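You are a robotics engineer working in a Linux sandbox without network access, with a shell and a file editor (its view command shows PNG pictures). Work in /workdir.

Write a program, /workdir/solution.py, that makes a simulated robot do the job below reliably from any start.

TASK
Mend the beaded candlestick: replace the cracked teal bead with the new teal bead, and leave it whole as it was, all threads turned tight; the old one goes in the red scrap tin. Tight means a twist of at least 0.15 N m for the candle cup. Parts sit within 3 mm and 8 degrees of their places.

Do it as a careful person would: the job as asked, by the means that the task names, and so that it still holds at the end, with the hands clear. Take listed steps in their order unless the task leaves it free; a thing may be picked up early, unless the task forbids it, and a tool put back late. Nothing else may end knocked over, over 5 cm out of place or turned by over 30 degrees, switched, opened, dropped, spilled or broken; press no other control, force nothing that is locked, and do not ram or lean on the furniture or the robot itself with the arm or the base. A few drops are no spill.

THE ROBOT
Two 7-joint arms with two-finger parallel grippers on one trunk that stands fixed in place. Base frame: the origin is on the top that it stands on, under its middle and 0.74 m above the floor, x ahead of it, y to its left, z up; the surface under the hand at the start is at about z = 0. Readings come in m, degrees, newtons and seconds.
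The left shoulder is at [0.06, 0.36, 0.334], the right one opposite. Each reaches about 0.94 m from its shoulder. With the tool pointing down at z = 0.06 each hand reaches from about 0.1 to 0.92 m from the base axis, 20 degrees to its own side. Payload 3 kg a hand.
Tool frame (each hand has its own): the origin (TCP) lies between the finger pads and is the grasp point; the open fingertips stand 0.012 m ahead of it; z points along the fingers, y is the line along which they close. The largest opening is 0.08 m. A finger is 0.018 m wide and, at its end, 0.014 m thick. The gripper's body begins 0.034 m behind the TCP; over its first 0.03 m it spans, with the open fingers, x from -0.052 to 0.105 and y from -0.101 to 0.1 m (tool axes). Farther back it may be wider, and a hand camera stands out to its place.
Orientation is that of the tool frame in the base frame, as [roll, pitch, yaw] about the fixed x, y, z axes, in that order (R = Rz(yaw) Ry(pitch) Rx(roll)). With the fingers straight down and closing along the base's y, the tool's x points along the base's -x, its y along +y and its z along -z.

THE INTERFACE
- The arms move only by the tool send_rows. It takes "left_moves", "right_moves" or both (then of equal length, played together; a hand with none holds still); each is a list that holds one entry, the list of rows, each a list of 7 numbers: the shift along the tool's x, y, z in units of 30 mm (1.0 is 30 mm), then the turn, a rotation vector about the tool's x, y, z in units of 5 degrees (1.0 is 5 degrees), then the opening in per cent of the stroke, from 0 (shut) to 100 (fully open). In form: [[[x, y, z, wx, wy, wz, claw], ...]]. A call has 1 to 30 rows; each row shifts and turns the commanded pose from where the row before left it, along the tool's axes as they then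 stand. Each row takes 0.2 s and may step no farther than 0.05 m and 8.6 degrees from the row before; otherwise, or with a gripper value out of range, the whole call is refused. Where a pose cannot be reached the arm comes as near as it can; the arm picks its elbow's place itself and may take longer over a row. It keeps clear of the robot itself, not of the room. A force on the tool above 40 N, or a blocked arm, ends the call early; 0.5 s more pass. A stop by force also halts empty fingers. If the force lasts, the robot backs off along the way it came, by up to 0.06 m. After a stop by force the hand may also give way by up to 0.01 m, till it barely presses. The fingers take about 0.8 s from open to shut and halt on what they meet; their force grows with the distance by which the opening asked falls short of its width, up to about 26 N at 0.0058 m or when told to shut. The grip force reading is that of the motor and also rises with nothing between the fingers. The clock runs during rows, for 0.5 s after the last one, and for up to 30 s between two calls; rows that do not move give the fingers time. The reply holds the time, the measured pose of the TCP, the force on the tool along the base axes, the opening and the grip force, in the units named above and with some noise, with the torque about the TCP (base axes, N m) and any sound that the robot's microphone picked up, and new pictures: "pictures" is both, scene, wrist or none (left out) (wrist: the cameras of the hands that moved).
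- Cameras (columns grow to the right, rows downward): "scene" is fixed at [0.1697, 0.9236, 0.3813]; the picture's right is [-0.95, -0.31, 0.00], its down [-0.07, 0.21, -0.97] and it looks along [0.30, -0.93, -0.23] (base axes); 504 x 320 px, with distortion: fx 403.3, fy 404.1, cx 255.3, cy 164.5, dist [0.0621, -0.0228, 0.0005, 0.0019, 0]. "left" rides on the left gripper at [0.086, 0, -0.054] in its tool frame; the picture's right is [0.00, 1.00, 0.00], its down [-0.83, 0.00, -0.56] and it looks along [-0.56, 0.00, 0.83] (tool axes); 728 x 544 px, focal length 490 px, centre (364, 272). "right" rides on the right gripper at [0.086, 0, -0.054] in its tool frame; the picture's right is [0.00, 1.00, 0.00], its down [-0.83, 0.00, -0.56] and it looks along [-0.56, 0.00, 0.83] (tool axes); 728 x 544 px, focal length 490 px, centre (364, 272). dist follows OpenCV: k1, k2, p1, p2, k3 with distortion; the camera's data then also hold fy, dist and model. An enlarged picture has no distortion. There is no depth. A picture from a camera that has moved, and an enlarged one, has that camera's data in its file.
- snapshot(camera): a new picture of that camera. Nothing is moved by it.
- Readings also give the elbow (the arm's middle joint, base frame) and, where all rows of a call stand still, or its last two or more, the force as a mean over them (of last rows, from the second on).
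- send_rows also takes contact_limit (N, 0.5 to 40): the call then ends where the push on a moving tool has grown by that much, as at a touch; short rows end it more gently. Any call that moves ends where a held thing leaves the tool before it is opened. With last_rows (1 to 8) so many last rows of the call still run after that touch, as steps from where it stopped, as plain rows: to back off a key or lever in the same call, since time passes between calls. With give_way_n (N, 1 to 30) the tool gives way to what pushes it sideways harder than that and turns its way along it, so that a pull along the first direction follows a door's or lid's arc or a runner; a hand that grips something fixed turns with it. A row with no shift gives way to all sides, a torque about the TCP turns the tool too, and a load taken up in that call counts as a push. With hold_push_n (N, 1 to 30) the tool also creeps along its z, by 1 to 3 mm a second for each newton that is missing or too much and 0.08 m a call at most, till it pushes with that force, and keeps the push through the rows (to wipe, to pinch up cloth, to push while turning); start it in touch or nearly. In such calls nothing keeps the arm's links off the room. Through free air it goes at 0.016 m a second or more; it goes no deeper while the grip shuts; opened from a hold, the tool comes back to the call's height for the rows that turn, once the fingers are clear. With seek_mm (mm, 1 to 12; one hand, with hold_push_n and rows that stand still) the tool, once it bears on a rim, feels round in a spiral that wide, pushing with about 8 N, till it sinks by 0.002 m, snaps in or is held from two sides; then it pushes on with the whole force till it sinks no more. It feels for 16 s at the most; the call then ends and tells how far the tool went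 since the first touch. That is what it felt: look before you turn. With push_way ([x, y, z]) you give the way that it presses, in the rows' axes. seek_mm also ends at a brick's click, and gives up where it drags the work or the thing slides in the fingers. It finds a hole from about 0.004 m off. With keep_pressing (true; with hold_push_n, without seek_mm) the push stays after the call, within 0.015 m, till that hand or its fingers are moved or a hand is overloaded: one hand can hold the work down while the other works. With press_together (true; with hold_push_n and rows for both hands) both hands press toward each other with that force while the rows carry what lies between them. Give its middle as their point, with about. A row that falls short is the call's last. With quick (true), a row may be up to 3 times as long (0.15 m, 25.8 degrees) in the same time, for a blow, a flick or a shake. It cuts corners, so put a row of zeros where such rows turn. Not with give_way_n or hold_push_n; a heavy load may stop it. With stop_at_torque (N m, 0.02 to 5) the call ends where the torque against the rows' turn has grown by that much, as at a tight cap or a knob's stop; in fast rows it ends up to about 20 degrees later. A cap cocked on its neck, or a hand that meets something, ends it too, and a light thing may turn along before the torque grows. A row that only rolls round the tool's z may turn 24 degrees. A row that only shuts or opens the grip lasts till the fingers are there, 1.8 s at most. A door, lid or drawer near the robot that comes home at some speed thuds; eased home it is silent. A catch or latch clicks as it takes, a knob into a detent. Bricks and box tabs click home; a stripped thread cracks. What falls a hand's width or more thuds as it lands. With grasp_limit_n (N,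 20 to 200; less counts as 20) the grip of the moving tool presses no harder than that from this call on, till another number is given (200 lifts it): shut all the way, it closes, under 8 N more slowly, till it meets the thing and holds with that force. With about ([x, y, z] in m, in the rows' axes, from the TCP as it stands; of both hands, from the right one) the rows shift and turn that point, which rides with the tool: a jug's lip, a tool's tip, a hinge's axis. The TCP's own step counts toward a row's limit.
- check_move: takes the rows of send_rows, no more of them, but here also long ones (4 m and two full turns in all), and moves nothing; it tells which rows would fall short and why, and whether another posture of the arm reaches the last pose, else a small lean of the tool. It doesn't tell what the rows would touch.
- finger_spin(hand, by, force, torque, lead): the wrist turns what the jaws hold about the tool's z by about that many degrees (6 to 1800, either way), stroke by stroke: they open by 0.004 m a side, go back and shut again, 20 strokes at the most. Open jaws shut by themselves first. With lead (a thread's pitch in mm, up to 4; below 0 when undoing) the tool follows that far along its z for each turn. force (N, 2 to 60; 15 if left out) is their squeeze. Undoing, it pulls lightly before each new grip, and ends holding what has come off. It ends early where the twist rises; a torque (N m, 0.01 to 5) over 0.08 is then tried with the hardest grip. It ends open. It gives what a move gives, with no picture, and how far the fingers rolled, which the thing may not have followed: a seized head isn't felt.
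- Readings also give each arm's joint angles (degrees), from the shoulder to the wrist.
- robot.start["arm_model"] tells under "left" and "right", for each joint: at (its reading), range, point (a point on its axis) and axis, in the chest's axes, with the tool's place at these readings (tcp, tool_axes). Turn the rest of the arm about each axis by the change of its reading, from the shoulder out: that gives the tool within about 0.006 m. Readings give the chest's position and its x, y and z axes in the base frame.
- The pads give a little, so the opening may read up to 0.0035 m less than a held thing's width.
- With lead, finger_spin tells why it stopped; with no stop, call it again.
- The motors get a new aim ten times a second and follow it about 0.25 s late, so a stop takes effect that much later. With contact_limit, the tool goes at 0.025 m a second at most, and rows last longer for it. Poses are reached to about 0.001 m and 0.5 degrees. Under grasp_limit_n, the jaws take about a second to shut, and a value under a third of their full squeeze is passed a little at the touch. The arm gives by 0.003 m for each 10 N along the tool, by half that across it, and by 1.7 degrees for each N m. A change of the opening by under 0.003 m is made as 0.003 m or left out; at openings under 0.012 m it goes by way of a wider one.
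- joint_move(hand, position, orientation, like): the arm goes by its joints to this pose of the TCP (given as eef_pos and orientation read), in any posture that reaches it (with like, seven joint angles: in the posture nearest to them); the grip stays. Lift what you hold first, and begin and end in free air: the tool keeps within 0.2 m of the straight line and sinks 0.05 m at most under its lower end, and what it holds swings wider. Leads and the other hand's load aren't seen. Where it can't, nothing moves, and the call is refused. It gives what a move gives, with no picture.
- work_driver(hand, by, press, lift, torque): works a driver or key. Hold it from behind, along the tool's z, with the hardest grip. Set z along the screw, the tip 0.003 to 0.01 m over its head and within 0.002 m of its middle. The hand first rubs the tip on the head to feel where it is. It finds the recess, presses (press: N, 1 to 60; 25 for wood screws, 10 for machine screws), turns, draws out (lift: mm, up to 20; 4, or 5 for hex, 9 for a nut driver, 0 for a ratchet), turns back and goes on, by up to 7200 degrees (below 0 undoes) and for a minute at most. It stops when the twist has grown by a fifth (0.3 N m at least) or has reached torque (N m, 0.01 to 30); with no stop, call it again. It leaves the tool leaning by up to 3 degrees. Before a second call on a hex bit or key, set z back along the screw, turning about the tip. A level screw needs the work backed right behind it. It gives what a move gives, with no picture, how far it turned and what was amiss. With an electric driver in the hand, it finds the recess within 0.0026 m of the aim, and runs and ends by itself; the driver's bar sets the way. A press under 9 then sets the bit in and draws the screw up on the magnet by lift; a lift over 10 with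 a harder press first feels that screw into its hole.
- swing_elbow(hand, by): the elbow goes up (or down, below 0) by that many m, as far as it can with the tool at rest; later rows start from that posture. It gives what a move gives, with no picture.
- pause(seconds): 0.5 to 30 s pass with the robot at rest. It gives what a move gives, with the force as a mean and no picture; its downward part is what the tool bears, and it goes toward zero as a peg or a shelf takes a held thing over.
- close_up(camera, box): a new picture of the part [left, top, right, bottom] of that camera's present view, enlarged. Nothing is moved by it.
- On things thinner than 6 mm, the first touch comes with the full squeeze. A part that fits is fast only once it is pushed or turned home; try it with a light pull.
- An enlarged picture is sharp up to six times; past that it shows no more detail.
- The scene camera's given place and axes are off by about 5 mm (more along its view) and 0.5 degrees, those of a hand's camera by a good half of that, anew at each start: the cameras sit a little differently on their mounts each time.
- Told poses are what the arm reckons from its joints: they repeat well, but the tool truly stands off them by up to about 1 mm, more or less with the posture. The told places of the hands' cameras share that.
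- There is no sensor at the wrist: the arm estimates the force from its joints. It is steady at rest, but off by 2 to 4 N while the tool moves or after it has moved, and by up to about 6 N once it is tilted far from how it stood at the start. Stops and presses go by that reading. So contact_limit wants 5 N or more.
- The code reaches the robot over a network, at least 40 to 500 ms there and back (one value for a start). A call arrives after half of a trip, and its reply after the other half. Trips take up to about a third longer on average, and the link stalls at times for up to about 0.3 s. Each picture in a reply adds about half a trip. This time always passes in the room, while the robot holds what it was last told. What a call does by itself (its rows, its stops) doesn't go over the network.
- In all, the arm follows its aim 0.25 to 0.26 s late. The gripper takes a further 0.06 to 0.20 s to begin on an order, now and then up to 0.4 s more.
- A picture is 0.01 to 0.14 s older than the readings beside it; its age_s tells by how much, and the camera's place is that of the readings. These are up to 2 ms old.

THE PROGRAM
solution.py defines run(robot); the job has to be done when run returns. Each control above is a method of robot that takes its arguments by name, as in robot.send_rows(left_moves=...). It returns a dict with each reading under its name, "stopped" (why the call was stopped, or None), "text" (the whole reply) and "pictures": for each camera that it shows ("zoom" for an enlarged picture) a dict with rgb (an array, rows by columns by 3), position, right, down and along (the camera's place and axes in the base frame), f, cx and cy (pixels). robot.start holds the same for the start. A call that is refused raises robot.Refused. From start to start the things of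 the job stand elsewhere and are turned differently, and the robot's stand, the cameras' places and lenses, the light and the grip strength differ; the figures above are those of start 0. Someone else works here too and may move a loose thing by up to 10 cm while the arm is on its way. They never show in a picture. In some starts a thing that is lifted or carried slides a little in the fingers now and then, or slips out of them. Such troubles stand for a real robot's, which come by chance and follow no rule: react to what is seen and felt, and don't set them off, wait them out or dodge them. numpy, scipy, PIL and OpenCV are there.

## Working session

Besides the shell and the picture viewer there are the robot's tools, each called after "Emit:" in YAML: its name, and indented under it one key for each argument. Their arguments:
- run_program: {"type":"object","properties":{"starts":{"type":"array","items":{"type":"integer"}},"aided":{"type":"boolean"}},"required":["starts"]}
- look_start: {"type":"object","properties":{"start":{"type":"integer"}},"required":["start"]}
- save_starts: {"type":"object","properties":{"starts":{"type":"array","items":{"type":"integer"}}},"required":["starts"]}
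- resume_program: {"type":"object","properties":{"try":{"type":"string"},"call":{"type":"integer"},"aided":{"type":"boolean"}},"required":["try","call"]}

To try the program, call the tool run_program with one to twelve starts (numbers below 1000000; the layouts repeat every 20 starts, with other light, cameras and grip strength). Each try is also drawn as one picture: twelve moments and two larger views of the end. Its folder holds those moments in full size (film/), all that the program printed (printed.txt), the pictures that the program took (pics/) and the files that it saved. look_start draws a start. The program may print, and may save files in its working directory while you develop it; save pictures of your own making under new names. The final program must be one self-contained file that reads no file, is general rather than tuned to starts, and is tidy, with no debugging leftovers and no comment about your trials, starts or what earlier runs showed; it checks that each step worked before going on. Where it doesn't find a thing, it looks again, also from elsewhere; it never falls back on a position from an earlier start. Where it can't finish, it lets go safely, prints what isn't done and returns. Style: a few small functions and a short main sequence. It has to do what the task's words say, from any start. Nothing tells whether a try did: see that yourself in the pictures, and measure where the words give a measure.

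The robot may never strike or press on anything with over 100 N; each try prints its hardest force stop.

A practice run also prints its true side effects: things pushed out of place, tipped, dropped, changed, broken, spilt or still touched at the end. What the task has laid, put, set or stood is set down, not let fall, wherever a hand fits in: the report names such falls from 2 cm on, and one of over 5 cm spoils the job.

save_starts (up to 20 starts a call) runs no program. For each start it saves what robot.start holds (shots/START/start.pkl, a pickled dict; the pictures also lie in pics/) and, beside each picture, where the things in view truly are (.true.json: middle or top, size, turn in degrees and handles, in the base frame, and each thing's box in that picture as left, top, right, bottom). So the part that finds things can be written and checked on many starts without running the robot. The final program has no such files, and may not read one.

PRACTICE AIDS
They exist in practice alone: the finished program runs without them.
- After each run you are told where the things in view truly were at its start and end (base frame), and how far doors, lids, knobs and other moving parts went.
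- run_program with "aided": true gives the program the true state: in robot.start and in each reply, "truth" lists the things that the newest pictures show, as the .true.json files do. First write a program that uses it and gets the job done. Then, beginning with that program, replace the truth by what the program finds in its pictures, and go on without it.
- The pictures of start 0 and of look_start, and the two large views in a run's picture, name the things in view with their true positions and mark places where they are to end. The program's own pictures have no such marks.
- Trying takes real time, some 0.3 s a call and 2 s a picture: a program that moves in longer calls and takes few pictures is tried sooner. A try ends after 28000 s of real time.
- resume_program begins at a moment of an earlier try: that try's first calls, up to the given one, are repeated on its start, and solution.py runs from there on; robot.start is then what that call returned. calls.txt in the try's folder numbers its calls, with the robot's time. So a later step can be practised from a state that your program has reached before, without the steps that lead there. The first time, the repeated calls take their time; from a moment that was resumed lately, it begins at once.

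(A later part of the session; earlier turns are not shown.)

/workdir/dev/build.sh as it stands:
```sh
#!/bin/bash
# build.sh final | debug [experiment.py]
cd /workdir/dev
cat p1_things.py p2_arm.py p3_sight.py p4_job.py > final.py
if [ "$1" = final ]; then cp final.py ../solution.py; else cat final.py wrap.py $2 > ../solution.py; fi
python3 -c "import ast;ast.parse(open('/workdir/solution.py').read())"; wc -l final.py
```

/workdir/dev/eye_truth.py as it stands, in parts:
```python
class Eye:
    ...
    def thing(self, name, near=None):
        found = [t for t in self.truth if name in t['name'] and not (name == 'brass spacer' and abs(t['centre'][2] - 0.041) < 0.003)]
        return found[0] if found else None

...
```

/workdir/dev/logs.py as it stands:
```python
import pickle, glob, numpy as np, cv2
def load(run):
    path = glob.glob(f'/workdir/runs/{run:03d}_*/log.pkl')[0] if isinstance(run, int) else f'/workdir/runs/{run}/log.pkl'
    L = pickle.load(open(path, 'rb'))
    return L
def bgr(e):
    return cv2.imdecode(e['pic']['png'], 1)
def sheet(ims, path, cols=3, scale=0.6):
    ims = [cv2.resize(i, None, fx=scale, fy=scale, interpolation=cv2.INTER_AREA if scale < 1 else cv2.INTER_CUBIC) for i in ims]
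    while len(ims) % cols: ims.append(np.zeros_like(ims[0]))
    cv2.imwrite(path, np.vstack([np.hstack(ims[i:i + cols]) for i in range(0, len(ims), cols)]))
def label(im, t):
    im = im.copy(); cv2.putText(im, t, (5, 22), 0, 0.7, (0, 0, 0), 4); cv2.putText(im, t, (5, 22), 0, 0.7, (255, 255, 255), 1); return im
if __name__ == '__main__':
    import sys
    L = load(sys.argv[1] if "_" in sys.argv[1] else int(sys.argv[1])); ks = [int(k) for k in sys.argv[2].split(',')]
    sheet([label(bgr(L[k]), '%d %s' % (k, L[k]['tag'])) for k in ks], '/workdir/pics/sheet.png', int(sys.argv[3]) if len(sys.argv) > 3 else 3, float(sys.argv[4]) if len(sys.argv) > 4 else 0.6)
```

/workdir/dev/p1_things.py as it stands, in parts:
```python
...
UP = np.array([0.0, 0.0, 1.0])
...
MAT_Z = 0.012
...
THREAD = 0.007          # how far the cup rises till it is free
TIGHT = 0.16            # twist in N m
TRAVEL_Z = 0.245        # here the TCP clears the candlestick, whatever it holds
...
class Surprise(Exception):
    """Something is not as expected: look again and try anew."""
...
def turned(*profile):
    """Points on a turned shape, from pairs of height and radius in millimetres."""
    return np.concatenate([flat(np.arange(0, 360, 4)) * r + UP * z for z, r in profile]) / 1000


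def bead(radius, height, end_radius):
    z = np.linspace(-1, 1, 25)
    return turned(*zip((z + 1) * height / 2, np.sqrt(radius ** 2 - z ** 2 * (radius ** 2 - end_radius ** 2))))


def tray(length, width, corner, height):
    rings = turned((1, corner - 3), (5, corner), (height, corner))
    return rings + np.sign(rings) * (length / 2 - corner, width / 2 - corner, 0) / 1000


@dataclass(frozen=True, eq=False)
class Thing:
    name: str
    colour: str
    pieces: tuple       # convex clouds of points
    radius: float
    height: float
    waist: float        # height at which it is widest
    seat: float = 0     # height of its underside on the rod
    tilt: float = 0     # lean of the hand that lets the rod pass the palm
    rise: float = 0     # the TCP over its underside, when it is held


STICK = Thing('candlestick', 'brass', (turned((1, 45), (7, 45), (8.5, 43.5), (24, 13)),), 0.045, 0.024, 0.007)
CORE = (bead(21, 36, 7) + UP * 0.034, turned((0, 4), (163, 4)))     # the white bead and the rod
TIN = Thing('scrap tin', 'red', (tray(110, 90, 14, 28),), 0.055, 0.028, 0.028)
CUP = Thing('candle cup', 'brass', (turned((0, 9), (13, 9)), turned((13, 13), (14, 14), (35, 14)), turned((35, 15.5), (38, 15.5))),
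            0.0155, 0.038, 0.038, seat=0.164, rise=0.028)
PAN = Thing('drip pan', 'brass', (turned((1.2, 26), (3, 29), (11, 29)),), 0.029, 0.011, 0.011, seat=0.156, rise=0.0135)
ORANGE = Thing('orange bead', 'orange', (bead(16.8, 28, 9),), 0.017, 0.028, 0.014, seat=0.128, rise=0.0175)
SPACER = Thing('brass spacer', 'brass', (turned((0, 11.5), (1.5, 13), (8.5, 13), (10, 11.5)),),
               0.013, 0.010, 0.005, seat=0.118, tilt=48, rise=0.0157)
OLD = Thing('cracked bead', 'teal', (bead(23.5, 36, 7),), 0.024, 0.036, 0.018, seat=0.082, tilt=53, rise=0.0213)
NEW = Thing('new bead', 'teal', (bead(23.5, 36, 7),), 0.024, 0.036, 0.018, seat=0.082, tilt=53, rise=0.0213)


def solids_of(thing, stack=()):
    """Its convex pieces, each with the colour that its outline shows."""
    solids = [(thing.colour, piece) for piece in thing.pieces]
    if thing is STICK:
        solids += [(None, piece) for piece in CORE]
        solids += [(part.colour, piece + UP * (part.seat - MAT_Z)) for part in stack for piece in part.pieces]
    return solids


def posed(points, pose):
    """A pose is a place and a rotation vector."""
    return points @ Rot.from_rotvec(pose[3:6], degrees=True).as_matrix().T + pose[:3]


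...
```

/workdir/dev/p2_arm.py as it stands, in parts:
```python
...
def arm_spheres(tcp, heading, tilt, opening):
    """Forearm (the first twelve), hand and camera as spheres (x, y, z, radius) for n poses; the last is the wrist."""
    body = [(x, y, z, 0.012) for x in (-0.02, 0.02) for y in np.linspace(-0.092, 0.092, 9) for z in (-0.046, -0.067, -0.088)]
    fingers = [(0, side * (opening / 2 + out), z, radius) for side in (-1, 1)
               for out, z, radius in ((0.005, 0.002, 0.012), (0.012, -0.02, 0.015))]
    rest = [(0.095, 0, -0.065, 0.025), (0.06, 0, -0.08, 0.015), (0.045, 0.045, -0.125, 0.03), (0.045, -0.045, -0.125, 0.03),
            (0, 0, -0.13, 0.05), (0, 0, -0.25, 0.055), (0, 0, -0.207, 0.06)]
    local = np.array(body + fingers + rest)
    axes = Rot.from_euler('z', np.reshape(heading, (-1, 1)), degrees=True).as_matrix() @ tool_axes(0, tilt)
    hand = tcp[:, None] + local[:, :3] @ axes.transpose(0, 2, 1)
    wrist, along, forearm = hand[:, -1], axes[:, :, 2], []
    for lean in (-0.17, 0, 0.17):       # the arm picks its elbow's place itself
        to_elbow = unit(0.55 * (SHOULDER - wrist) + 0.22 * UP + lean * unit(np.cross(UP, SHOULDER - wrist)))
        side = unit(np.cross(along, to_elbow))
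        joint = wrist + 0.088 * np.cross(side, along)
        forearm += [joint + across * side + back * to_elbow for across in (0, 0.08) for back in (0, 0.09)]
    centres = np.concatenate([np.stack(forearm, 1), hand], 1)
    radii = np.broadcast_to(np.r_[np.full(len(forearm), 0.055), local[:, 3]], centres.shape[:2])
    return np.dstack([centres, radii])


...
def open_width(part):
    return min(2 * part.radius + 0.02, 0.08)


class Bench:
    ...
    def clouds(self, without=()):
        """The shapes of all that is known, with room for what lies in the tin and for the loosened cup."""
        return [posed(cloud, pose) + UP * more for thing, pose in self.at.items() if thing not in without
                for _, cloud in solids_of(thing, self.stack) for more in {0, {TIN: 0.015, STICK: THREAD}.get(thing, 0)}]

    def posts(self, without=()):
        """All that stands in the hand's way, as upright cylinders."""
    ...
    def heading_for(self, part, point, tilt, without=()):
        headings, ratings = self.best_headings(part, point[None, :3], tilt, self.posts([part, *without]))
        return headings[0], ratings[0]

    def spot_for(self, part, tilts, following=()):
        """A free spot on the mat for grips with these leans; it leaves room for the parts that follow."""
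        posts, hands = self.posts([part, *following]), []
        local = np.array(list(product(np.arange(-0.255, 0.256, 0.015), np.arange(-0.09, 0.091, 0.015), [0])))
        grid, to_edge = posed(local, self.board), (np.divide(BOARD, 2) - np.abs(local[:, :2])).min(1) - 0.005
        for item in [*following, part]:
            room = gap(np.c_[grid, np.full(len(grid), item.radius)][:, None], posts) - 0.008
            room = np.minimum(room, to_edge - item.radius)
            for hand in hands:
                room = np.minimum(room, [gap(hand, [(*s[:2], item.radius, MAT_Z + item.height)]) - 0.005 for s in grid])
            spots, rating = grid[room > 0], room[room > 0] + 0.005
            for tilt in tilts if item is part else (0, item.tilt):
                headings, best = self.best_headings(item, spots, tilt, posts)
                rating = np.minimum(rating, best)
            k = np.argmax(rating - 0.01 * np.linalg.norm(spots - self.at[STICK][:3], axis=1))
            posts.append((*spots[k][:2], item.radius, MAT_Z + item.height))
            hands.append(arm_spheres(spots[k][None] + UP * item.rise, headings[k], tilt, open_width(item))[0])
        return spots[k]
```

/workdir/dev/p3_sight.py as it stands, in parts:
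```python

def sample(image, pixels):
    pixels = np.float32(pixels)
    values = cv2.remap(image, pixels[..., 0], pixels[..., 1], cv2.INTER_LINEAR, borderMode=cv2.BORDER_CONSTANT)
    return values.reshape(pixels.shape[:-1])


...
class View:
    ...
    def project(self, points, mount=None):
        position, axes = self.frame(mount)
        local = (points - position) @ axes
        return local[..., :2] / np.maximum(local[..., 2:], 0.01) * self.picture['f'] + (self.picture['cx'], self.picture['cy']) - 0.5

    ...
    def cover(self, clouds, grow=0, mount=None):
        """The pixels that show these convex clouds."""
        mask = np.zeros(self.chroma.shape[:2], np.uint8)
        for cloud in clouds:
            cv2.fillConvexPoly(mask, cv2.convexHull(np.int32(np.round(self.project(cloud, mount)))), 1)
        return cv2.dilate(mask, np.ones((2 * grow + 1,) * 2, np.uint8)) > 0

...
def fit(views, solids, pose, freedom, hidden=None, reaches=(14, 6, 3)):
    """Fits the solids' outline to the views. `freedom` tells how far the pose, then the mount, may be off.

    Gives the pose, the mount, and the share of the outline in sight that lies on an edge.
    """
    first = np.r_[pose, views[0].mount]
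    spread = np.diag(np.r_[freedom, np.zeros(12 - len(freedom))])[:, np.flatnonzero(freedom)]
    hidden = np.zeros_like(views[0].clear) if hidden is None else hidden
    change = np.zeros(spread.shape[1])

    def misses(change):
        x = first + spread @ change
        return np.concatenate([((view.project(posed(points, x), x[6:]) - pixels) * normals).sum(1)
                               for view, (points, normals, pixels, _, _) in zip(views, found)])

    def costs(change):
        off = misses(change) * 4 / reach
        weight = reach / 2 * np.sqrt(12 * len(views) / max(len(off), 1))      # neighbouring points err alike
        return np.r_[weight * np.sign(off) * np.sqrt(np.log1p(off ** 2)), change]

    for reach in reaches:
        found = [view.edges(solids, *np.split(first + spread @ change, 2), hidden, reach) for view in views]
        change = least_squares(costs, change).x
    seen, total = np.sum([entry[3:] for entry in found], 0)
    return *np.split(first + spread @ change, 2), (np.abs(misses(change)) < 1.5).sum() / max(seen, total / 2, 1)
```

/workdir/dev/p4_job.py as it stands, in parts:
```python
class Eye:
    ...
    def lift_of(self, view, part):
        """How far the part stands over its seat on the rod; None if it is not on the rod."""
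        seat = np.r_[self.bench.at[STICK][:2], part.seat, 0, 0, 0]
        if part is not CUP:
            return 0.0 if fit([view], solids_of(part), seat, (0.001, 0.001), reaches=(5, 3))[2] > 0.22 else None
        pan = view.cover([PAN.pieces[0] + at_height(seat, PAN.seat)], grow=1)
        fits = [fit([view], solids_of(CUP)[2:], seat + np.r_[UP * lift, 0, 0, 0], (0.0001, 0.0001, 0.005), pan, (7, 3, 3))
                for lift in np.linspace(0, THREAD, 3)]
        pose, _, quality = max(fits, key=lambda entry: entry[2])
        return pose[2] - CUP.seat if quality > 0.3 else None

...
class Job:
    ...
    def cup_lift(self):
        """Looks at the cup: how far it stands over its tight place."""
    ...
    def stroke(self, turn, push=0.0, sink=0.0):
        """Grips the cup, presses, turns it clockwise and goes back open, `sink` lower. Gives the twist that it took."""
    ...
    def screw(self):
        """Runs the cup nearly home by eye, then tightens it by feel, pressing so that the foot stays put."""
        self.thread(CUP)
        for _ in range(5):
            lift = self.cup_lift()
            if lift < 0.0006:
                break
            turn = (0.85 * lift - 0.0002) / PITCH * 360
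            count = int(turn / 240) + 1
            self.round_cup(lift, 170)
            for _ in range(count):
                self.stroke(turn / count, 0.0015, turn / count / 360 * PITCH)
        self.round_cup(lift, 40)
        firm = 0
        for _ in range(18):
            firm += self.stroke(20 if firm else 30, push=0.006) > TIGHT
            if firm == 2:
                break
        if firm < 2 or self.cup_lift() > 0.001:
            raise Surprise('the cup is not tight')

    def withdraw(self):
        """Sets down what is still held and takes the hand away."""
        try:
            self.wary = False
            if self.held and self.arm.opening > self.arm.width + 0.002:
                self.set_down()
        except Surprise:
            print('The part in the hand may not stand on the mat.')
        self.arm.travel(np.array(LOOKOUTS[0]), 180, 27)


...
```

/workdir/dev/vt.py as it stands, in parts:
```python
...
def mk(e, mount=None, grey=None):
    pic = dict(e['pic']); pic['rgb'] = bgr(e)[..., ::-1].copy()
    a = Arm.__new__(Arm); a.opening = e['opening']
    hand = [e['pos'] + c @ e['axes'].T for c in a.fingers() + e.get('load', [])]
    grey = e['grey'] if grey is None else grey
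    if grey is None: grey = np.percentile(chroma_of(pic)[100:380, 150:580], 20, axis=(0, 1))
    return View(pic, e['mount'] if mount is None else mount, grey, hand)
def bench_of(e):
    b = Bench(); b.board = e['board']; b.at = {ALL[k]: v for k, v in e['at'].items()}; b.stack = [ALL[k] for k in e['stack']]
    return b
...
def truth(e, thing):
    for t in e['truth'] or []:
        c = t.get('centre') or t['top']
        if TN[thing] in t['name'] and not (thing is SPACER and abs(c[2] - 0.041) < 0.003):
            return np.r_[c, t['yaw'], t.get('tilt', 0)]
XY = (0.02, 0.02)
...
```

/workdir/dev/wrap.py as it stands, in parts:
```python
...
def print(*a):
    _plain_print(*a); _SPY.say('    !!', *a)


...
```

```bash
cd /workdir/dev; python3 - <<'EOF'
def sub(f, a, b):
    s = open(f).read(); assert s.count(a) == 1, (f, a, s.count(a)); open(f, 'w').write(s.replace(a, b))
sub('p3_sight.py', '''    spread = np.diag(np.r_[freedom, np.zeros(12 - len(freedom))])[:, np.flatnonzero(freedom)]
''', '''    spread = np.diag(np.r_[freedom, np.zeros(13 - len(freedom))])[:12, [*np.flatnonzero(freedom), 12]]
''')
sub('p3_sight.py', '''        x = first + spread @ change
        return np.concatenate([((view.project(posed(points, x), x[6:]) - pixels) * normals).sum(1)
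''', '''        x, blur = first + spread @ change, change[-1] * BLUR        # a colour bleeds outward by a pixel or so
        return np.concatenate([((view.project(posed(points, x), x[6:]) - pixels) * normals).sum(1) + blur
''')
sub('p3_sight.py', 'def sample(', 'BLUR = 1.0\n\n\ndef sample(')
EOF
cat > t16.py <<'EOF'
from vt import *
import collections, multiprocessing as mp
def work(a):
    global BLUR
    run, blur, cupmode = a
    BLUR = blur
    L = load(run); out = []
    for k, e in enumerate(L):
        if 'calibrate' in e['tag'] or k < 4 or not e['truth']: continue
        v = None; b = bench_of(e)
        for th in b.at:
            if th is TIN: continue
            target = th.name in e['tag'] and ('pick' in e['tag'] or e['tag'].startswith('park.set_down ')) or th is STICK and 'hover' in e['tag'] and ('take_off' in e['tag'] or 'thread.come' in e['tag'] or 'cup_lift' in e['tag']) or 'survey' in e['tag']
            t = truth(e, th)
            if t is None or not target or t[4] > 3: continue
            v = v or mk(e)
            sol = solids_of(th, [p for p in b.stack if p is not CUP])
            if th is CUP and cupmode == 1: sol = [sol[0], (None, sol[1][1]), sol[2]]
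            if th is CUP and cupmode == 2: sol = [sol[2]]
            if th is CUP and cupmode == 3: sol = [sol[0], sol[2]]
            p, _, q = fit([v], sol, np.r_[t[0] + 0.002, t[1] - 0.002, 0.012, 0, 0, 0], XY, v.cover(b.clouds([th]), grow=2))
            kind = 'far' if 'survey' in e['tag'] else 'hover' if 'hover' in e['tag'] else 'near'
            out.append((run, th.name, kind, *((p[:2] - t[:2]) * 1000), q))
    return out
runs = ['023_start0', '023_start3'] + ['025_start%d' % s for s in (1, 2, 4, 5, 6, 7)]
for blur, cm in ((1e-6, 0), (1, 1), (1, 2), (2, 3)):
    R = sum(mp.Pool(4).map(work, [(r, blur, cm) for r in runs]), [])
    off = {r: np.median([x[3:5] for x in R if x[0] == r and x[2] != 'far'], 0) for r in runs}
    G = collections.defaultdict(list)
    for x in R: G[x[1], x[2]].append((np.hypot(*(np.array(x[3:5]) - off[x[0]])), x[5]))
    print('blur', blur, 'cup', cm)
    for key in sorted(G):
        g = np.array(G[key])
        if cm in (0, 1, 3) or 'cup' in key[0]: print('  %-13s %-5s n=%3d err mean %.2f max %.2f   q min %.2f med %.2f' % (*key, len(g), g[:, 0].mean(), g[:, 0].max(), g[:, 1].min(), np.median(g[:, 1])))
EOF
nproc; time python3 t16.py
```

```text
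2
blur 1e-06 cup 0
  brass spacer  far   n=  6 err mean 0.50 max 0.83   q min 1.00 med 1.00
  brass spacer  hover n=  8 err mean 0.52 max 1.16   q min 0.92 med 1.00
  brass spacer  near  n= 16 err mean 0.68 max 1.15   q min 0.97 med 1.00
  candle cup    far   n= 11 err mean 2.26 max 2.87   q min 0.63 med 0.80
  candle cup    hover n= 13 err mean 1.29 max 2.62   q min 0.41 med 0.47
  candle cup    near  n= 15 err mean 0.62 max 1.04   q min 0.64 med 0.71
  candlestick   far   n= 25 err mean 0.72 max 1.90   q min 0.83 med 0.97
  candlestick   hover n=137 err mean 0.41 max 1.11   q min 0.73 med 0.84
  drip pan      far   n=  6 err mean 0.58 max 0.79   q min 1.00 med 1.00
  drip pan      hover n=  8 err mean 0.80 max 1.82   q min 0.74 med 0.90
  drip pan      near  n= 16 err mean 0.42 max 0.61   q min 0.84 med 0.92
  new bead      far   n= 15 err mean 1.13 max 2.39   q min 1.00 med 1.00
  new bead      hover n= 21 err mean 0.37 max 0.78   q min 1.00 med 1.00
  new bead      near  n= 21 err mean 0.57 max 1.18   q min 0.80 med 0.99
  orange bead   far   n=  6 err mean 0.86 max 1.23   q min 1.00 med 1.00
  orange bead   hover n=  8 err mean 0.59 max 0.84   q min 1.00 med 1.00
  orange bead   near  n= 16 err mean 0.92 max 1.55   q min 0.67 med 0.92
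blur 1 cup 1
  brass spacer  far   n=  6 err mean 0.50 max 0.83   q min 1.00 med 1.00
  brass spacer  hover n=  8 err mean 0.57 max 1.16   q min 0.92 med 1.00
  brass spacer  near  n= 16 err mean 0.71 max 1.16   q min 0.97 med 1.00
  candle cup    far   n= 11 err mean 0.83 max 1.18   q min 0.72 med 0.97
  candle cup    hover n= 13 err mean 0.44 max 0.71   q min 0.81 med 0.87
  candle cup    near  n= 15 err mean 0.64 max 1.03   q min 0.87 med 0.95
  candlestick   far   n= 25 err mean 0.74 max 1.95   q min 0.83 med 0.97
  candlestick   hover n=137 err mean 0.41 max 1.09   q min 0.73 med 0.84
  drip pan      far   n=  6 err mean 0.58 max 0.79   q min 1.00 med 1.00
  drip pan      hover n=  8 err mean 0.78 max 1.89   q min 0.74 med 0.90
  drip pan      near  n= 16 err mean 0.45 max 0.64   q min 0.84 med 0.92
  new bead      far   n= 15 err mean 1.14 max 2.39   q min 1.00 med 1.00
  new bead      hover n= 21 err mean 0.35 max 0.78   q min 1.00 med 1.00
  new bead      near  n= 21 err mean 0.58 max 1.23   q min 0.80 med 0.99
  orange bead   far   n=  6 err mean 0.86 max 1.23   q min 1.00 med 1.00
  orange bead   hover n=  8 err mean 0.57 max 0.79   q min 1.00 med 1.00
  orange bead   near  n= 16 err mean 0.96 max 1.55   q min 0.67 med 0.92
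blur 1 cup 2
  candle cup    far   n= 11 err mean 0.87 max 1.39   q min 1.00 med 1.00
  candle cup    hover n= 13 err mean 0.37 max 0.66   q min 1.00 med 1.00
  candle cup    near  n= 15 err mean 0.78 max 1.14   q min 0.89 med 0.98
blur 2 cup 3
  brass spacer  far   n=  6 err mean 0.50 max 0.83   q min 1.00 med 1.00
  brass spacer  hover n=  8 err mean 0.56 max 1.16   q min 0.92 med 1.00
  brass spacer  near  n= 16 err mean 0.70 max 1.16   q min 0.97 med 1.00
  candle cup    far   n= 11 err mean 0.86 max 1.28   q min 0.70 med 0.92
  candle cup    hover n= 13 err mean 0.37 max 0.65   q min 0.73 med 0.75
  candle cup    near  n= 15 err mean 0.67 max 1.06   q min 0.67 med 0.75
  candlestick   far   n= 25 err mean 0.74 max 1.90   q min 0.83 med 0.97
  candlestick   hover n=137 err mean 0.41 max 1.09   q min 0.73 med 0.84
  drip pan      far   n=  6 err mean 0.58 max 0.79   q min 1.00 med 1.00
  drip pan      hover n=  8 err mean 0.77 max 1.89   q min 0.74 med 0.90
  drip pan      near  n= 16 err mean 0.44 max 0.62   q min 0.84 med 0.92
  new bead      far   n= 15 err mean 1.14 max 2.39   q min 1.00 med 1.00
  new bead      hover n= 21 err mean 0.35 max 0.78   q min 1.00 med 1.00
  new bead      near  n= 21 err mean 0.58 max 1.22   q min 0.80 med 0.99
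  orange bead   far   n=  6 err mean 0.86 max 1.23   q min 1.00 med 1.00
  orange bead   hover n=  8 err mean 0.57 max 0.84   q min 1.00 med 1.00
  orange bead   near  n= 16 err mean 0.96 max 1.55   q min 0.67 med 0.92
real	0m37.141s
user	1m4.953s
sys	0m5.820s
```

```bash
cd /workdir/dev; sed -i 's/for blur, cm in .*/for blur, cm in ((1e-6, 1),):/' t16.py; python3 t16.py | grep cup
```

```text
blur 1e-06 cup 1
  candle cup    far   n= 11 err mean 0.83 max 1.18   q min 0.72 med 0.97
  candle cup    hover n= 13 err mean 0.44 max 0.71   q min 0.81 med 0.87
  candle cup    near  n= 15 err mean 0.64 max 1.03   q min 0.87 med 0.95
```

```bash
cd /workdir/dev; cat > ed.py <<'EOF'
def sub(f, a, b):
    s = open(f).read(); assert s.count(a) == 1, (f, a, s.count(a)); open(f, 'w').write(s.replace(a, b))
def between(f, a, b, new):
    s = open(f).read(); i = s.index(a); j = s.index(b, i + 1) if b else len(s); open(f, 'w').write(s[:i] + new + s[j:])
EOF
python3 - <<'EOF'
from ed import *
sub('p3_sight.py', '''    spread = np.diag(np.r_[freedom, np.zeros(13 - len(freedom))])[:12, [*np.flatnonzero(freedom), 12]]
''', '''    spread = np.diag(np.r_[freedom, np.zeros(12 - len(freedom))])[:, np.flatnonzero(freedom)]
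''')
sub('p3_sight.py', '''        x, blur = first + spread @ change, change[-1] * BLUR        # a colour bleeds outward by a pixel or so
        return np.concatenate([((view.project(posed(points, x), x[6:]) - pixels) * normals).sum(1) + blur
''', '''        x = first + spread @ change
        return np.concatenate([((view.project(posed(points, x), x[6:]) - pixels) * normals).sum(1)
''')
sub('p3_sight.py', 'BLUR = 1.0\n\n\ndef sample(', 'def sample(')
between('p1_things.py', '@dataclass', 'def posed', '''@dataclass(frozen=True, eq=False)
class Thing:
    name: str
    colour: str
    pieces: tuple       # convex clouds of points whose outline shows the colour
    radius: float
    height: float
    waist: float        # height at which it is widest
    plain: tuple = ()   # further pieces, of another or no clear colour
    seat: float = 0     # height of its underside on the rod
    tilt: float = 0     # lean of the hand that lets the rod pass the palm
    rise: float = 0     # the TCP over its underside, when it is held


STICK = Thing('candlestick', 'brass', (turned((1, 45), (7, 45), (8.5, 43.5), (24, 13)),), 0.045, 0.024, 0.007,
              plain=(bead(21, 36, 7) + UP * 0.034, turned((0, 4), (163, 4))))       # the white bead and the rod
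TIN = Thing('scrap tin', 'red', (tray(110, 90, 14, 28),), 0.055, 0.028, 0.028)
CUP = Thing('candle cup', 'brass', (turned((35, 15.5), (38, 15.5)), turned((0, 9), (13, 9))), 0.0155, 0.038, 0.038,
            plain=(turned((13, 13), (14, 14), (35, 14)),), seat=0.164, rise=0.028)
PAN = Thing('drip pan', 'brass', (turned((1.2, 26), (3, 29), (11, 29)),), 0.029, 0.011, 0.011, seat=0.156, rise=0.0135)
ORANGE = Thing('orange bead', 'orange', (bead(16.8, 28, 9),), 0.017, 0.028, 0.014, seat=0.128, rise=0.0175)
SPACER = Thing('brass spacer', 'brass', (turned((0, 11.5), (1.5, 13), (8.5, 13), (10, 11.5)),),
               0.013, 0.010, 0.005, seat=0.118, tilt=48, rise=0.0157)
OLD = Thing('cracked bead', 'teal', (bead(23.5, 36, 7),), 0.024, 0.036, 0.018, seat=0.082, tilt=53, rise=0.0213)
NEW = Thing('new bead', 'teal', (bead(23.5, 36, 7),), 0.024, 0.036, 0.018, seat=0.082, tilt=53, rise=0.0213)


def solids_of(thing, stack=()):
    """Its convex pieces, each with the colour that its outline shows; for the candlestick, with those of the stack."""
    solids = [(thing.colour, piece) for piece in thing.pieces] + [(None, piece) for piece in thing.plain]
    if thing is STICK:
        solids += [(colour, piece + UP * (part.seat - MAT_Z)) for part in stack for colour, piece in solids_of(part)]
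    return solids


''')
sub('p4_job.py', "solids_of(CUP)[2:]", "solids_of(CUP)[:1]")
sub('p4_job.py', "for piece in part.pieces]", "for _, piece in solids_of(part)]")
sub('p2_arm.py', '''    rest = [(0.095, 0, -0.065, 0.025), ''', '''    body += [(-0.04, y, z, 0.015) for y in (-0.012, 0.012) for z in (-0.066, -0.085)]
    rest = [(0.095, 0, -0.065, 0.025), ''')
sub('p2_arm.py', '''        posts, hands = self.posts([part, *following]), []
''', '''        posts, hands = self.posts([part, *following]), []
        if NEW in self.at:
            heading, _ = self.heading_for(NEW, self.at[NEW], NEW.tilt)
            hands.append(arm_spheres(self.at[NEW][None, :3] + UP * NEW.rise, heading, NEW.tilt, open_width(NEW))[0])
''')
between('p4_job.py', '        firm = 0\n', '    def withdraw', '''        twists = [0, 0]
        while len(twists) < 24 and np.mean(twists[-3:]) < TIGHT:
            twists.append(self.stroke(25, push=0.006))
        if np.mean(twists[-3:]) < TIGHT or self.cup_lift() > 0.001:
            raise Surprise('the cup is not tight')

''')
sub('p1_things.py', "TIGHT = 0.16            # twist in N m", "TIGHT = 0.165           # twist in N m")
sub('p4_job.py', "twists = [0, 0]", "twists = [0, 0, 0]")
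EOF
./build.sh debug
```

```text
862 final.py
```

Emit:
run_program:
  starts: [5,8,9,10,11,12,13,14,15,16,17,18]
  aided: true

```text
start 5: the program ran to its end; ended at 810 s after 417 calls; force stops 0; side effects: none; picture: runs/026_start5/film.png
truly, at the start (base frame, m): candlestick foot middle [0.263, 0.116, 0.093], turned -88.0 degrees; brass spacer middle [0.263, 0.116, 0.041], turned -88.0 degrees; large white bead middle [0.263, 0.116, 0.064], turned -88.0 degrees; new teal bead middle [0.283, 0.266, 0.03], turned -91.0 degrees; brass spacer middle [0.263, 0.116, 0.123], turned -88.0 degrees; large orange bead middle [0.263, 0.116, 0.142], turned -88.0 degrees; drip pan middle [0.263, 0.116, 0.161], turned -88.0 degrees; candle cup middle [0.263, 0.116, 0.183], turned -88.0 degrees; cracked teal bead middle [0.263, 0.116, 0.1], turned -88.0 degrees; scrap tin top [0.337, -0.115, 0.016], turned -91.0 degrees; candlestick leaflet middle [0.552, 0.127, 0.133], turned -90.0 degrees; red scrap tin middle [0.337, -0.115, 0.026], turned -91.0 degrees; repair board middle [0.301, 0.095, 0.012], turned -91.0 degrees
truly, at the end (base frame, m): candlestick foot middle [0.265, 0.117, 0.093], turned -88.0 degrees; brass spacer middle [0.265, 0.116, 0.041], turned -89.0 degrees; large white bead middle [0.265, 0.116, 0.064], turned -89.0 degrees; new teal bead middle [0.265, 0.116, 0.1], turned 9.0 degrees; brass spacer middle [0.265, 0.116, 0.123], turned -89.0 degrees; large orange bead middle [0.265, 0.117, 0.142], turned -89.0 degrees; drip pan middle [0.265, 0.116, 0.161], turned -72.0 degrees; candle cup middle [0.265, 0.117, 0.183], turned 7.0 degrees; cracked teal bead middle [0.337, -0.115, 0.037], turned -168.0 degrees;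 scrap tin top [0.338, -0.115, 0.016], turned -91.0 degrees
The candlestick is mended.

start 8: the program ran to its end; ended at 226 s after 120 calls; force stops 0; side effects: none; picture: runs/026_start8/film.png
truly, at the start (base frame, m): candlestick foot middle [0.331, 0.184, 0.093], turned -133.0 degrees; brass spacer middle [0.331, 0.184, 0.041], turned -133.0 degrees; large white bead middle [0.331, 0.184, 0.064], turned -133.0 degrees; new teal bead middle [0.338, 0.278, 0.03], turned -89.0 degrees; brass spacer middle [0.331, 0.184, 0.123], turned -133.0 degrees; large orange bead middle [0.331, 0.184, 0.142], turned -133.0 degrees; drip pan middle [0.331, 0.184, 0.161], turned -133.0 degrees; candle cup middle [0.331, 0.184, 0.183], turned -133.0 degrees; cracked teal bead middle [0.331, 0.184, 0.1], turned -133.0 degrees; scrap tin top [0.339, 0.035, 0.016], turned -139.0 degrees; candlestick leaflet middle [0.617, 0.056, 0.133], turned -90.0 degrees; repair board middle [0.361, 0.108, 0.012], turned -89.0 degrees; red scrap tin middle [0.339, 0.035, 0.026], turned -139.0 degrees
truly, at the end (base frame, m): candlestick foot middle [0.331, 0.185, 0.093], turned -132.0 degrees; brass spacer middle [0.331, 0.185, 0.041], turned -132.0 degrees; large white bead middle [0.331, 0.185, 0.064], turned -132.0 degrees; new teal bead middle [0.338, 0.278, 0.03], turned -89.0 degrees; brass spacer middle [0.331, 0.185, 0.123], turned -132.0 degrees; large orange bead middle [0.331, 0.185, 0.142], turned -132.0 degrees; drip pan middle [0.329, 0.012, 0.022], turned 160.0 degrees; candle cup middle [0.42, 0.262, 0.031], turned -176.0 degrees; cracked teal bead middle [0.331, 0.185, 0.1], turned -132.0 degrees; scrap tin top [0.338, 0.036, 0.016],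 turned -140.0 degrees
Looking again: the part slipped from the fingers.
Stopped: cannot find the drip pan. Not done: take off the drip pan, take off the orange bead, take off the brass spacer, lay the cracked bead in the tin, put on the new bead, put on the brass spacer, put on the orange bead, put on the drip pan, screw the cup on tight

start 9: the program ran to its end; ended at 910 s after 479 calls; force stops 0; side effects: none; picture: runs/026_start9/film.png
truly, at the start (base frame, m): candlestick foot middle [0.285, 0.184, 0.093], turned -90.0 degrees; brass spacer middle [0.285, 0.184, 0.041], turned -90.0 degrees; large white bead middle [0.285, 0.184, 0.064], turned -90.0 degrees; new teal bead middle [0.319, 0.268, 0.03], turned -87.0 degrees; brass spacer middle [0.285, 0.184, 0.123], turned -90.0 degrees; large orange bead middle [0.285, 0.184, 0.142], turned -90.0 degrees; drip pan middle [0.285, 0.184, 0.161], turned -90.0 degrees; candle cup middle [0.285, 0.184, 0.183], turned -90.0 degrees; cracked teal bead middle [0.285, 0.184, 0.1], turned -90.0 degrees; scrap tin top [0.391, 0.022, 0.016], turned 141.0 degrees; candlestick leaflet middle [0.617, 0.111, 0.133], turned -88.0 degrees; red scrap tin middle [0.391, 0.022, 0.026], turned 141.0 degrees; repair board middle [0.349, 0.099, 0.012], turned -87.0 degrees
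truly, at the end (base frame, m): candlestick foot middle [0.288, 0.182, 0.093], turned -141.0 degrees; brass spacer middle [0.288, 0.181, 0.041], turned -141.0 degrees; large white bead middle [0.287, 0.181, 0.064], turned -141.0 degrees; new teal bead middle [0.287, 0.182, 0.1], turned 140.0 degrees; brass spacer middle [0.288, 0.182, 0.123], turned -140.0 degrees; large orange bead middle [0.288, 0.182, 0.142], turned -156.0 degrees; drip pan middle [0.288, 0.181, 0.161], turned -139.0 degrees; candle cup middle [0.288, 0.182, 0.183], turned 76.0 degrees; cracked teal bead middle [0.39, 0.022, 0.037], turned -55.0 degrees; scrap tin top [0.391, 0.022, 0.016], turned 141.0 degrees
Looking again: the part slipped from the fingers.
Looking again: the drip pan is not where it was.
The candlestick is mended.

start 10: the program ran to its end; ended at 572 s after 299 calls; force stops 0; side effects: none; picture: runs/026_start10/film.png
truly, at the start (base frame, m): candlestick foot middle [0.354, 0.244, 0.093], turned -55.0 degrees; brass spacer middle [0.354, 0.244, 0.041], turned -55.0 degrees; large white bead middle [0.354, 0.244, 0.064], turned -55.0 degrees; new teal bead middle [0.274, 0.292, 0.03], turned -88.0 degrees; brass spacer middle [0.354, 0.244, 0.123], turned -55.0 degrees; large orange bead middle [0.354, 0.244, 0.142], turned -55.0 degrees; drip pan middle [0.354, 0.244, 0.161], turned -55.0 degrees; candle cup middle [0.354, 0.244, 0.183], turned -55.0 degrees; cracked teal bead middle [0.354, 0.244, 0.1], turned -55.0 degrees; scrap tin top [0.271, 0.065, 0.016], turned 111.0 degrees; candlestick leaflet middle [0.571, 0.207, 0.133], turned -92.0 degrees; repair board middle [0.299, 0.123, 0.012], turned -88.0 degrees; red scrap tin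 middle [0.271, 0.065, 0.026], turned 111.0 degrees
truly, at the end (base frame, m): candlestick foot middle [0.354, 0.243, 0.093], turned -55.0 degrees; brass spacer middle [0.355, 0.243, 0.041], turned -54.0 degrees; large white bead middle [0.355, 0.243, 0.064], turned -54.0 degrees; new teal bead middle [0.354, 0.243, 0.1], turned -7.0 degrees; brass spacer middle [0.354, 0.243, 0.123], turned -54.0 degrees; large orange bead middle [0.355, 0.242, 0.142], turned -54.0 degrees; drip pan middle [0.355, 0.242, 0.162], turned -55.0 degrees; candle cup middle [0.256, 0.17, 0.027], turned 32.0 degrees; cracked teal bead middle [0.272, 0.063, 0.037], turned 125.0 degrees; scrap tin top [0.271, 0.065, 0.016], turned 111.0 degrees
Looking again: the part slipped from the fingers.
Looking again: something has been moved.
Looking again: something has been moved.
Looking again: something has been moved.
Looking again: the candle cup is not where it was.
Looking again: the candle cup is not where it was.
Looking again: the candle cup is not where it was.
Looking again: the candle cup is not where it was.
Looking again: the candle cup is not where it was.
Looking again: the candle cup is not where it was.
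Stopped: no success after several tries. Not done: screw the cup on tight

start 11: the program ran to its end; ended at 794 s after 457 calls; force stops 0; side effects: none; picture: runs/026_start11/film.png
truly, at the start (base frame, m): candlestick foot middle [0.315, 0.112, 0.093], turned -71.0 degrees; brass spacer middle [0.315, 0.112, 0.041], turned -71.0 degrees; large white bead middle [0.315, 0.112, 0.064], turned -71.0 degrees; new teal bead middle [0.317, 0.267, 0.03], turned -89.0 degrees; brass spacer middle [0.315, 0.112, 0.123], turned -71.0 degrees; large orange bead middle [0.315, 0.112, 0.142], turned -71.0 degrees; drip pan middle [0.315, 0.112, 0.161], turned -71.0 degrees; candle cup middle [0.315, 0.112, 0.183], turned -71.0 degrees; cracked teal bead middle [0.315, 0.112, 0.1], turned -71.0 degrees; candlestick leaflet middle [0.611, 0.072, 0.133], turned -91.0 degrees; red scrap tin middle [0.386, -0.111, 0.026], turned -89.0 degrees; repair board middle [0.341, 0.098, 0.012], turned -89.0 degrees
truly, at the end (base frame, m): candlestick foot middle [0.319, 0.109, 0.093], turned -155.0 degrees; brass spacer middle [0.319, 0.109, 0.041], turned -155.0 degrees; large white bead middle [0.319, 0.109, 0.064], turned -156.0 degrees; new teal bead middle [0.318, 0.109, 0.1], turned -93.0 degrees; brass spacer middle [0.319, 0.109, 0.123], turned -158.0 degrees; large orange bead middle [0.318, 0.109, 0.142], turned -157.0 degrees; drip pan middle [0.319, 0.109, 0.161], turned -156.0 degrees; candle cup middle [0.319, 0.109, 0.183], turned 61.0 degrees; cracked teal bead middle [0.385, -0.112, 0.037], turned -138.0 degrees; scrap tin top [0.387, -0.111, 0.016], turned -89.0 degrees
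The candlestick is mended.

start 12: the program ran to its end; ended at 962 s after 560 calls; force stops 0; side effects: none; picture: runs/026_start12/film.png
truly, at the start (base frame, m): candlestick foot middle [0.215, -0.008, 0.093], turned -93.0 degrees; large white bead middle [0.215, -0.008, 0.064], turned -93.0 degrees; new teal bead middle [0.236, 0.256, 0.03], turned -91.0 degrees; drip pan middle [0.215, -0.008, 0.161], turned -93.0 degrees; candle cup middle [0.215, -0.008, 0.183], turned -93.0 degrees; cracked teal bead middle [0.215, -0.008, 0.1], turned -93.0 degrees; scrap tin top [0.307, 0.148, 0.016], turned 91.0 degrees; candlestick leaflet middle [0.503, 0.015, 0.133], turned -90.0 degrees
truly, at the end (base frame, m): candlestick foot middle [0.217, -0.018, 0.093], turned 110.0 degrees; large white bead middle [0.217, -0.018, 0.064], turned 110.0 degrees; new teal bead middle [0.217, -0.018, 0.1], turned -149.0 degrees; drip pan middle [0.217, -0.018, 0.161], turned -31.0 degrees; candle cup middle [0.217, -0.018, 0.183], turned -22.0 degrees; cracked teal bead middle [0.307, 0.149, 0.037], turned 42.0 degrees; scrap tin top [0.307, 0.149, 0.016], turned 91.0 degrees
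Looking again: the drip pan is not where it was.
The right arm keeps its posture.
Looking again: the cup is not tight.
The candlestick is mended.

start 13: the program ran to its end; ended at 841 s after 451 calls; force stops 0; side effects: none; picture: runs/026_start13/film.png
truly, at the start (base frame, m): candlestick foot middle [0.362, 0.13, 0.093], turned -123.0 degrees; brass spacer middle [0.362, 0.13, 0.041], turned -123.0 degrees; large white bead middle [0.362, 0.13, 0.064], turned -123.0 degrees; new teal bead middle [0.316, 0.22, 0.03], turned -91.0 degrees; brass spacer middle [0.362, 0.13, 0.123], turned -123.0 degrees; large orange bead middle [0.362, 0.13, 0.142], turned -123.0 degrees; drip pan middle [0.362, 0.13, 0.161], turned -123.0 degrees; candle cup middle [0.362, 0.13, 0.183], turned -123.0 degrees; cracked teal bead middle [0.362, 0.13, 0.1], turned -123.0 degrees; scrap tin top [0.369, -0.161, 0.016], turned -91.0 degrees; candlestick leaflet middle [0.607, 0.081, 0.133], turned -86.0 degrees; red scrap tin middle [0.369, -0.161, 0.026], turned -91.0 degrees; repair board middle [0.333, 0.05, 0.012], turned -91.0 degrees
truly, at the end (base frame, m): candlestick foot middle [0.362, 0.125, 0.093], turned -131.0 degrees; brass spacer middle [0.362, 0.125, 0.041], turned -131.0 degrees; large white bead middle [0.362, 0.125, 0.064], turned -131.0 degrees; new teal bead middle [0.361, 0.125, 0.1], turned -171.0 degrees; brass spacer middle [0.361, 0.125, 0.123], turned -132.0 degrees; large orange bead middle [0.361, 0.125, 0.142], turned -134.0 degrees; drip pan middle [0.361, 0.125, 0.161], turned -132.0 degrees; candle cup middle [0.362, 0.125, 0.183], turned 104.0 degrees; cracked teal bead middle [0.369, -0.162, 0.037], turned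 145.0 degrees; scrap tin top [0.369, -0.161, 0.016], turned -91.0 degrees
The right arm keeps its posture.
The candlestick is mended.

start 14: the program ran to its end; ended at 387 s after 211 calls; force stops 0; side effects: none; picture: runs/026_start14/film.png
truly, at the start (base frame, m): candlestick foot middle [0.156, 0.1, 0.093], turned -119.0 degrees; brass spacer middle [0.156, 0.1, 0.041], turned -119.0 degrees; large white bead middle [0.156, 0.1, 0.064], turned -119.0 degrees; new teal bead middle [0.188, 0.174, 0.03], turned -91.0 degrees; brass spacer middle [0.156, 0.1, 0.123], turned -119.0 degrees; large orange bead middle [0.156, 0.1, 0.142], turned -119.0 degrees; drip pan middle [0.156, 0.1, 0.161], turned -119.0 degrees; candle cup middle [0.156, 0.1, 0.183], turned -119.0 degrees; cracked teal bead middle [0.156, 0.1, 0.1], turned -119.0 degrees; scrap tin top [0.271, -0.072, 0.016], turned 13.0 degrees; candlestick leaflet middle [0.477, 0.061, 0.133], turned -89.0 degrees; red scrap tin middle [0.271, -0.072, 0.026], turned 13.0 degrees
truly, at the end (base frame, m): candlestick foot middle [0.155, 0.1, 0.093], turned -103.0 degrees; brass spacer middle [0.155, 0.1, 0.041], turned -103.0 degrees; large white bead middle [0.155, 0.1, 0.064], turned -103.0 degrees; new teal bead middle [0.155, 0.099, 0.1], turned -104.0 degrees; brass spacer middle [0.242, 0.129, 0.025], turned -129.0 degrees; large orange bead middle [0.295, 0.063, 0.026], turned -151.0 degrees; drip pan middle [0.173, -0.011, 0.018], turned -34.0 degrees; candle cup middle [0.248, 0.048, 0.031], turned -109.0 degrees; cracked teal bead middle [0.271, -0.071, 0.037], turned -17.0 degrees; scrap tin top [0.271, -0.072, 0.016], turned 13.0 degrees
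Looking again: the part slipped from the fingers.
Stopped: cannot find the brass spacer. Not done: put on the brass spacer, put on the orange bead, put on the drip pan, screw the cup on tight

start 15: the program ran to its end; ended at 593 s after 306 calls; force stops 0; side effects: none; picture: runs/026_start15/film.png
truly, at the start (base frame, m): candlestick foot middle [0.333, 0.136, 0.093], turned -120.0 degrees; brass spacer middle [0.333, 0.136, 0.041], turned -120.0 degrees; large white bead middle [0.333, 0.136, 0.064], turned -120.0 degrees; new teal bead middle [0.32, 0.262, 0.03], turned -92.0 degrees; brass spacer middle [0.333, 0.136, 0.123], turned -120.0 degrees; large orange bead middle [0.333, 0.136, 0.142], turned -120.0 degrees; drip pan middle [0.333, 0.136, 0.161], turned -120.0 degrees; candle cup middle [0.333, 0.136, 0.183], turned -120.0 degrees; cracked teal bead middle [0.333, 0.136, 0.1], turned -120.0 degrees; scrap tin top [0.368, -0.12, 0.016], turned -92.0 degrees; candlestick leaflet middle [0.598, -0.065, 0.133], turned -89.0 degrees; red scrap tin middle [0.368, -0.12, 0.026], turned -92.0 degrees; repair board middle [0.334, 0.091, 0.012], turned -92.0 degrees
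truly, at the end (base frame, m): candlestick foot middle [0.333, 0.136, 0.093], turned -120.0 degrees; brass spacer middle [0.333, 0.136, 0.041], turned -120.0 degrees; large white bead middle [0.333, 0.136, 0.064], turned -120.0 degrees; new teal bead middle [0.332, 0.137, 0.1], turned 127.0 degrees; brass spacer middle [0.333, 0.137, 0.123], turned -116.0 degrees; large orange bead middle [0.333, 0.136, 0.142], turned -113.0 degrees; drip pan middle [0.332, 0.136, 0.162], turned -119.0 degrees; candle cup middle [0.392, 0.107, 0.027], turned -109.0 degrees; cracked teal bead middle [0.366, -0.12, 0.037], turned 142.0 degrees; scrap tin top [0.368, -0.12, 0.016], turned -92.0 degrees
Looking again: the part slipped from the fingers.
Looking again: the part slipped from the fingers.
Looking again: the candle cup is not where it was.
Looking again: the candle cup is not where it was.
Looking again: the candle cup is not where it was.
Looking again: the candle cup is not where it was.
Looking again: the candle cup is not where it was.
Looking again: the candle cup is not where it was.
Stopped: no success after several tries. Not done: screw the cup on tight

start 16: the program ran to its end; ended at 800 s after 422 calls; force stops 0; side effects: none; picture: runs/026_start16/film.png
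truly, at the start (base frame, m): candlestick foot middle [0.285, 0.174, 0.093], turned -105.0 degrees; brass spacer middle [0.285, 0.174, 0.041], turned -105.0 degrees; large white bead middle [0.285, 0.174, 0.064], turned -105.0 degrees; new teal bead middle [0.33, 0.262, 0.03], turned -98.0 degrees; brass spacer middle [0.285, 0.174, 0.123], turned -105.0 degrees; large orange bead middle [0.285, 0.174, 0.142], turned -105.0 degrees; drip pan middle [0.285, 0.174, 0.161], turned -105.0 degrees; candle cup middle [0.285, 0.174, 0.183], turned -105.0 degrees; cracked teal bead middle [0.285, 0.174, 0.1], turned -105.0 degrees; candlestick leaflet middle [0.626, 0.024, 0.133], turned -90.0 degrees; red scrap tin middle [0.334, -0.123, 0.026], turned -98.0 degrees
truly, at the end (base frame, m): candlestick foot middle [0.283, 0.173, 0.093], turned -111.0 degrees; brass spacer middle [0.283, 0.174, 0.041], turned -112.0 degrees; large white bead middle [0.283, 0.174, 0.064], turned -112.0 degrees; new teal bead middle [0.282, 0.174, 0.1], turned 150.0 degrees; brass spacer middle [0.282, 0.173, 0.123], turned -111.0 degrees; large orange bead middle [0.282, 0.173, 0.142], turned -113.0 degrees; drip pan middle [0.282, 0.173, 0.161], turned -113.0 degrees; candle cup middle [0.283, 0.173, 0.183], turned 128.0 degrees; cracked teal bead middle [0.333, -0.124, 0.037], turned -146.0 degrees; scrap tin top [0.334, -0.123, 0.016], turned -98.0 degrees
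The candlestick is mended.

start 17: the program crashed; ended at 89 s after 45 calls; force stops 1, the hardest at 40 N; side effects: none; picture: runs/026_start17/film.png
truly, at the start (base frame, m): candlestick foot middle [0.323, 0.127, 0.093], turned -100.0 degrees; large white bead middle [0.323, 0.127, 0.064], turned -100.0 degrees; new teal bead middle [0.231, 0.221, 0.03], turned -88.0 degrees; brass spacer middle [0.323, 0.127, 0.123], turned -100.0 degrees; large orange bead middle [0.323, 0.127, 0.142], turned -100.0 degrees; drip pan middle [0.323, 0.127, 0.161], turned -100.0 degrees; candle cup middle [0.323, 0.127, 0.183], turned -100.0 degrees; cracked teal bead middle [0.323, 0.127, 0.1], turned -100.0 degrees; scrap tin top [0.281, -0.031, 0.016], turned 145.0 degrees; candlestick leaflet middle [0.526, 0.074, 0.133], turned -88.0 degrees; red scrap tin middle [0.281, -0.031, 0.026], turned 145.0 degrees; repair board middle [0.258, 0.052, 0.012], turned -88.0 degrees
truly, at the end (base frame, m): candlestick foot middle [0.323, 0.127, 0.093], turned -100.0 degrees; large white bead middle [0.323, 0.127, 0.064], turned -100.0 degrees; new teal bead middle [0.231, 0.221, 0.03], turned -88.0 degrees; brass spacer middle [0.323, 0.127, 0.123], turned -100.0 degrees; large orange bead middle [0.323, 0.127, 0.142], turned -100.0 degrees; drip pan middle [0.323, 0.127, 0.161], turned -100.0 degrees; candle cup middle [0.323, 0.127, 0.183], turned -100.0 degrees; cracked teal bead middle [0.323, 0.127, 0.1], turned -100.0 degrees; scrap tin top [0.281, -0.031, 0.016], turned 145.0 degrees; repair board middle [0.258, 0.052, 0.012], turned -88.0 degrees; candlestick leaflet middle [0.526, 0.074, 0.133], turned -88.0 degrees; red scrap tin middle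 [0.281, -0.031, 0.026], turned 145.0 degrees
Looking again: something has been moved.
Looking again: something has been moved.
Looking again: something has been moved.
Looking again: the cup does not show on the rod.
Traceback (most recent call last):
  File "solution.py", line 963, in run
    (globals().get('_experiment') or _plain_run)(_SPY)
    ~~~~~~~~~~~~~~~~~~~~~~~~~~~~~~~~~~~~~~~~~~~~^^^^^^
  File "solution.py", line 855, in run
    job.prepare()
    ~~~~~~~~~~~^^
  File "solution.py", line 671, in prepare
    self.tight_lift = self.do(self.cup_lift)
                      ~~~~~~~^^^^^^^^^^^^^^^
  File "solution.py", line 591, in do
    return step(*args)
  File "solution.py", line 782, in cup_lift
    self.bench.stack.remove(CUP)
    ~~~~~~~~~~~~~~~~~~~~~~~^^^^^
ValueError: list.remove(x): x not in list

start 18: the program ran to its end; ended at 750 s after 429 calls; force stops 0; side effects: none; picture: runs/026_start18/film.png
truly, at the start (base frame, m): candlestick foot middle [0.286, 0.08, 0.093], turned -78.0 degrees; brass spacer middle [0.286, 0.08, 0.041], turned -78.0 degrees; large white bead middle [0.286, 0.08, 0.064], turned -78.0 degrees; new teal bead middle [0.284, 0.319, 0.03], turned -95.0 degrees; brass spacer middle [0.286, 0.08, 0.123], turned -78.0 degrees; large orange bead middle [0.286, 0.08, 0.142], turned -78.0 degrees; drip pan middle [0.286, 0.08, 0.161], turned -78.0 degrees; candle cup middle [0.286, 0.08, 0.183], turned -78.0 degrees; cracked teal bead middle [0.286, 0.08, 0.1], turned -78.0 degrees; scrap tin top [0.314, -0.065, 0.016], turned -95.0 degrees; candlestick leaflet middle [0.564, 0.125, 0.133], turned -89.0 degrees; red scrap tin middle [0.314, -0.065, 0.026], turned -95.0 degrees
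truly, at the end (base frame, m): candlestick foot middle [0.284, 0.082, 0.093], turned -86.0 degrees; brass spacer middle [0.284, 0.082, 0.041], turned -86.0 degrees; large white bead middle [0.284, 0.082, 0.064], turned -87.0 degrees; new teal bead middle [0.284, 0.082, 0.1], turned 9.0 degrees; brass spacer middle [0.283, 0.082, 0.123], turned -84.0 degrees; large orange bead middle [0.284, 0.082, 0.142], turned -55.0 degrees; drip pan middle [0.283, 0.082, 0.161], turned -88.0 degrees; candle cup middle [0.284, 0.082, 0.183], turned 154.0 degrees; cracked teal bead middle [0.312, -0.06, 0.037], turned -153.0 degrees; scrap tin top [0.313, -0.064, 0.016], turned -95.0 degrees
The candlestick is mended.
```

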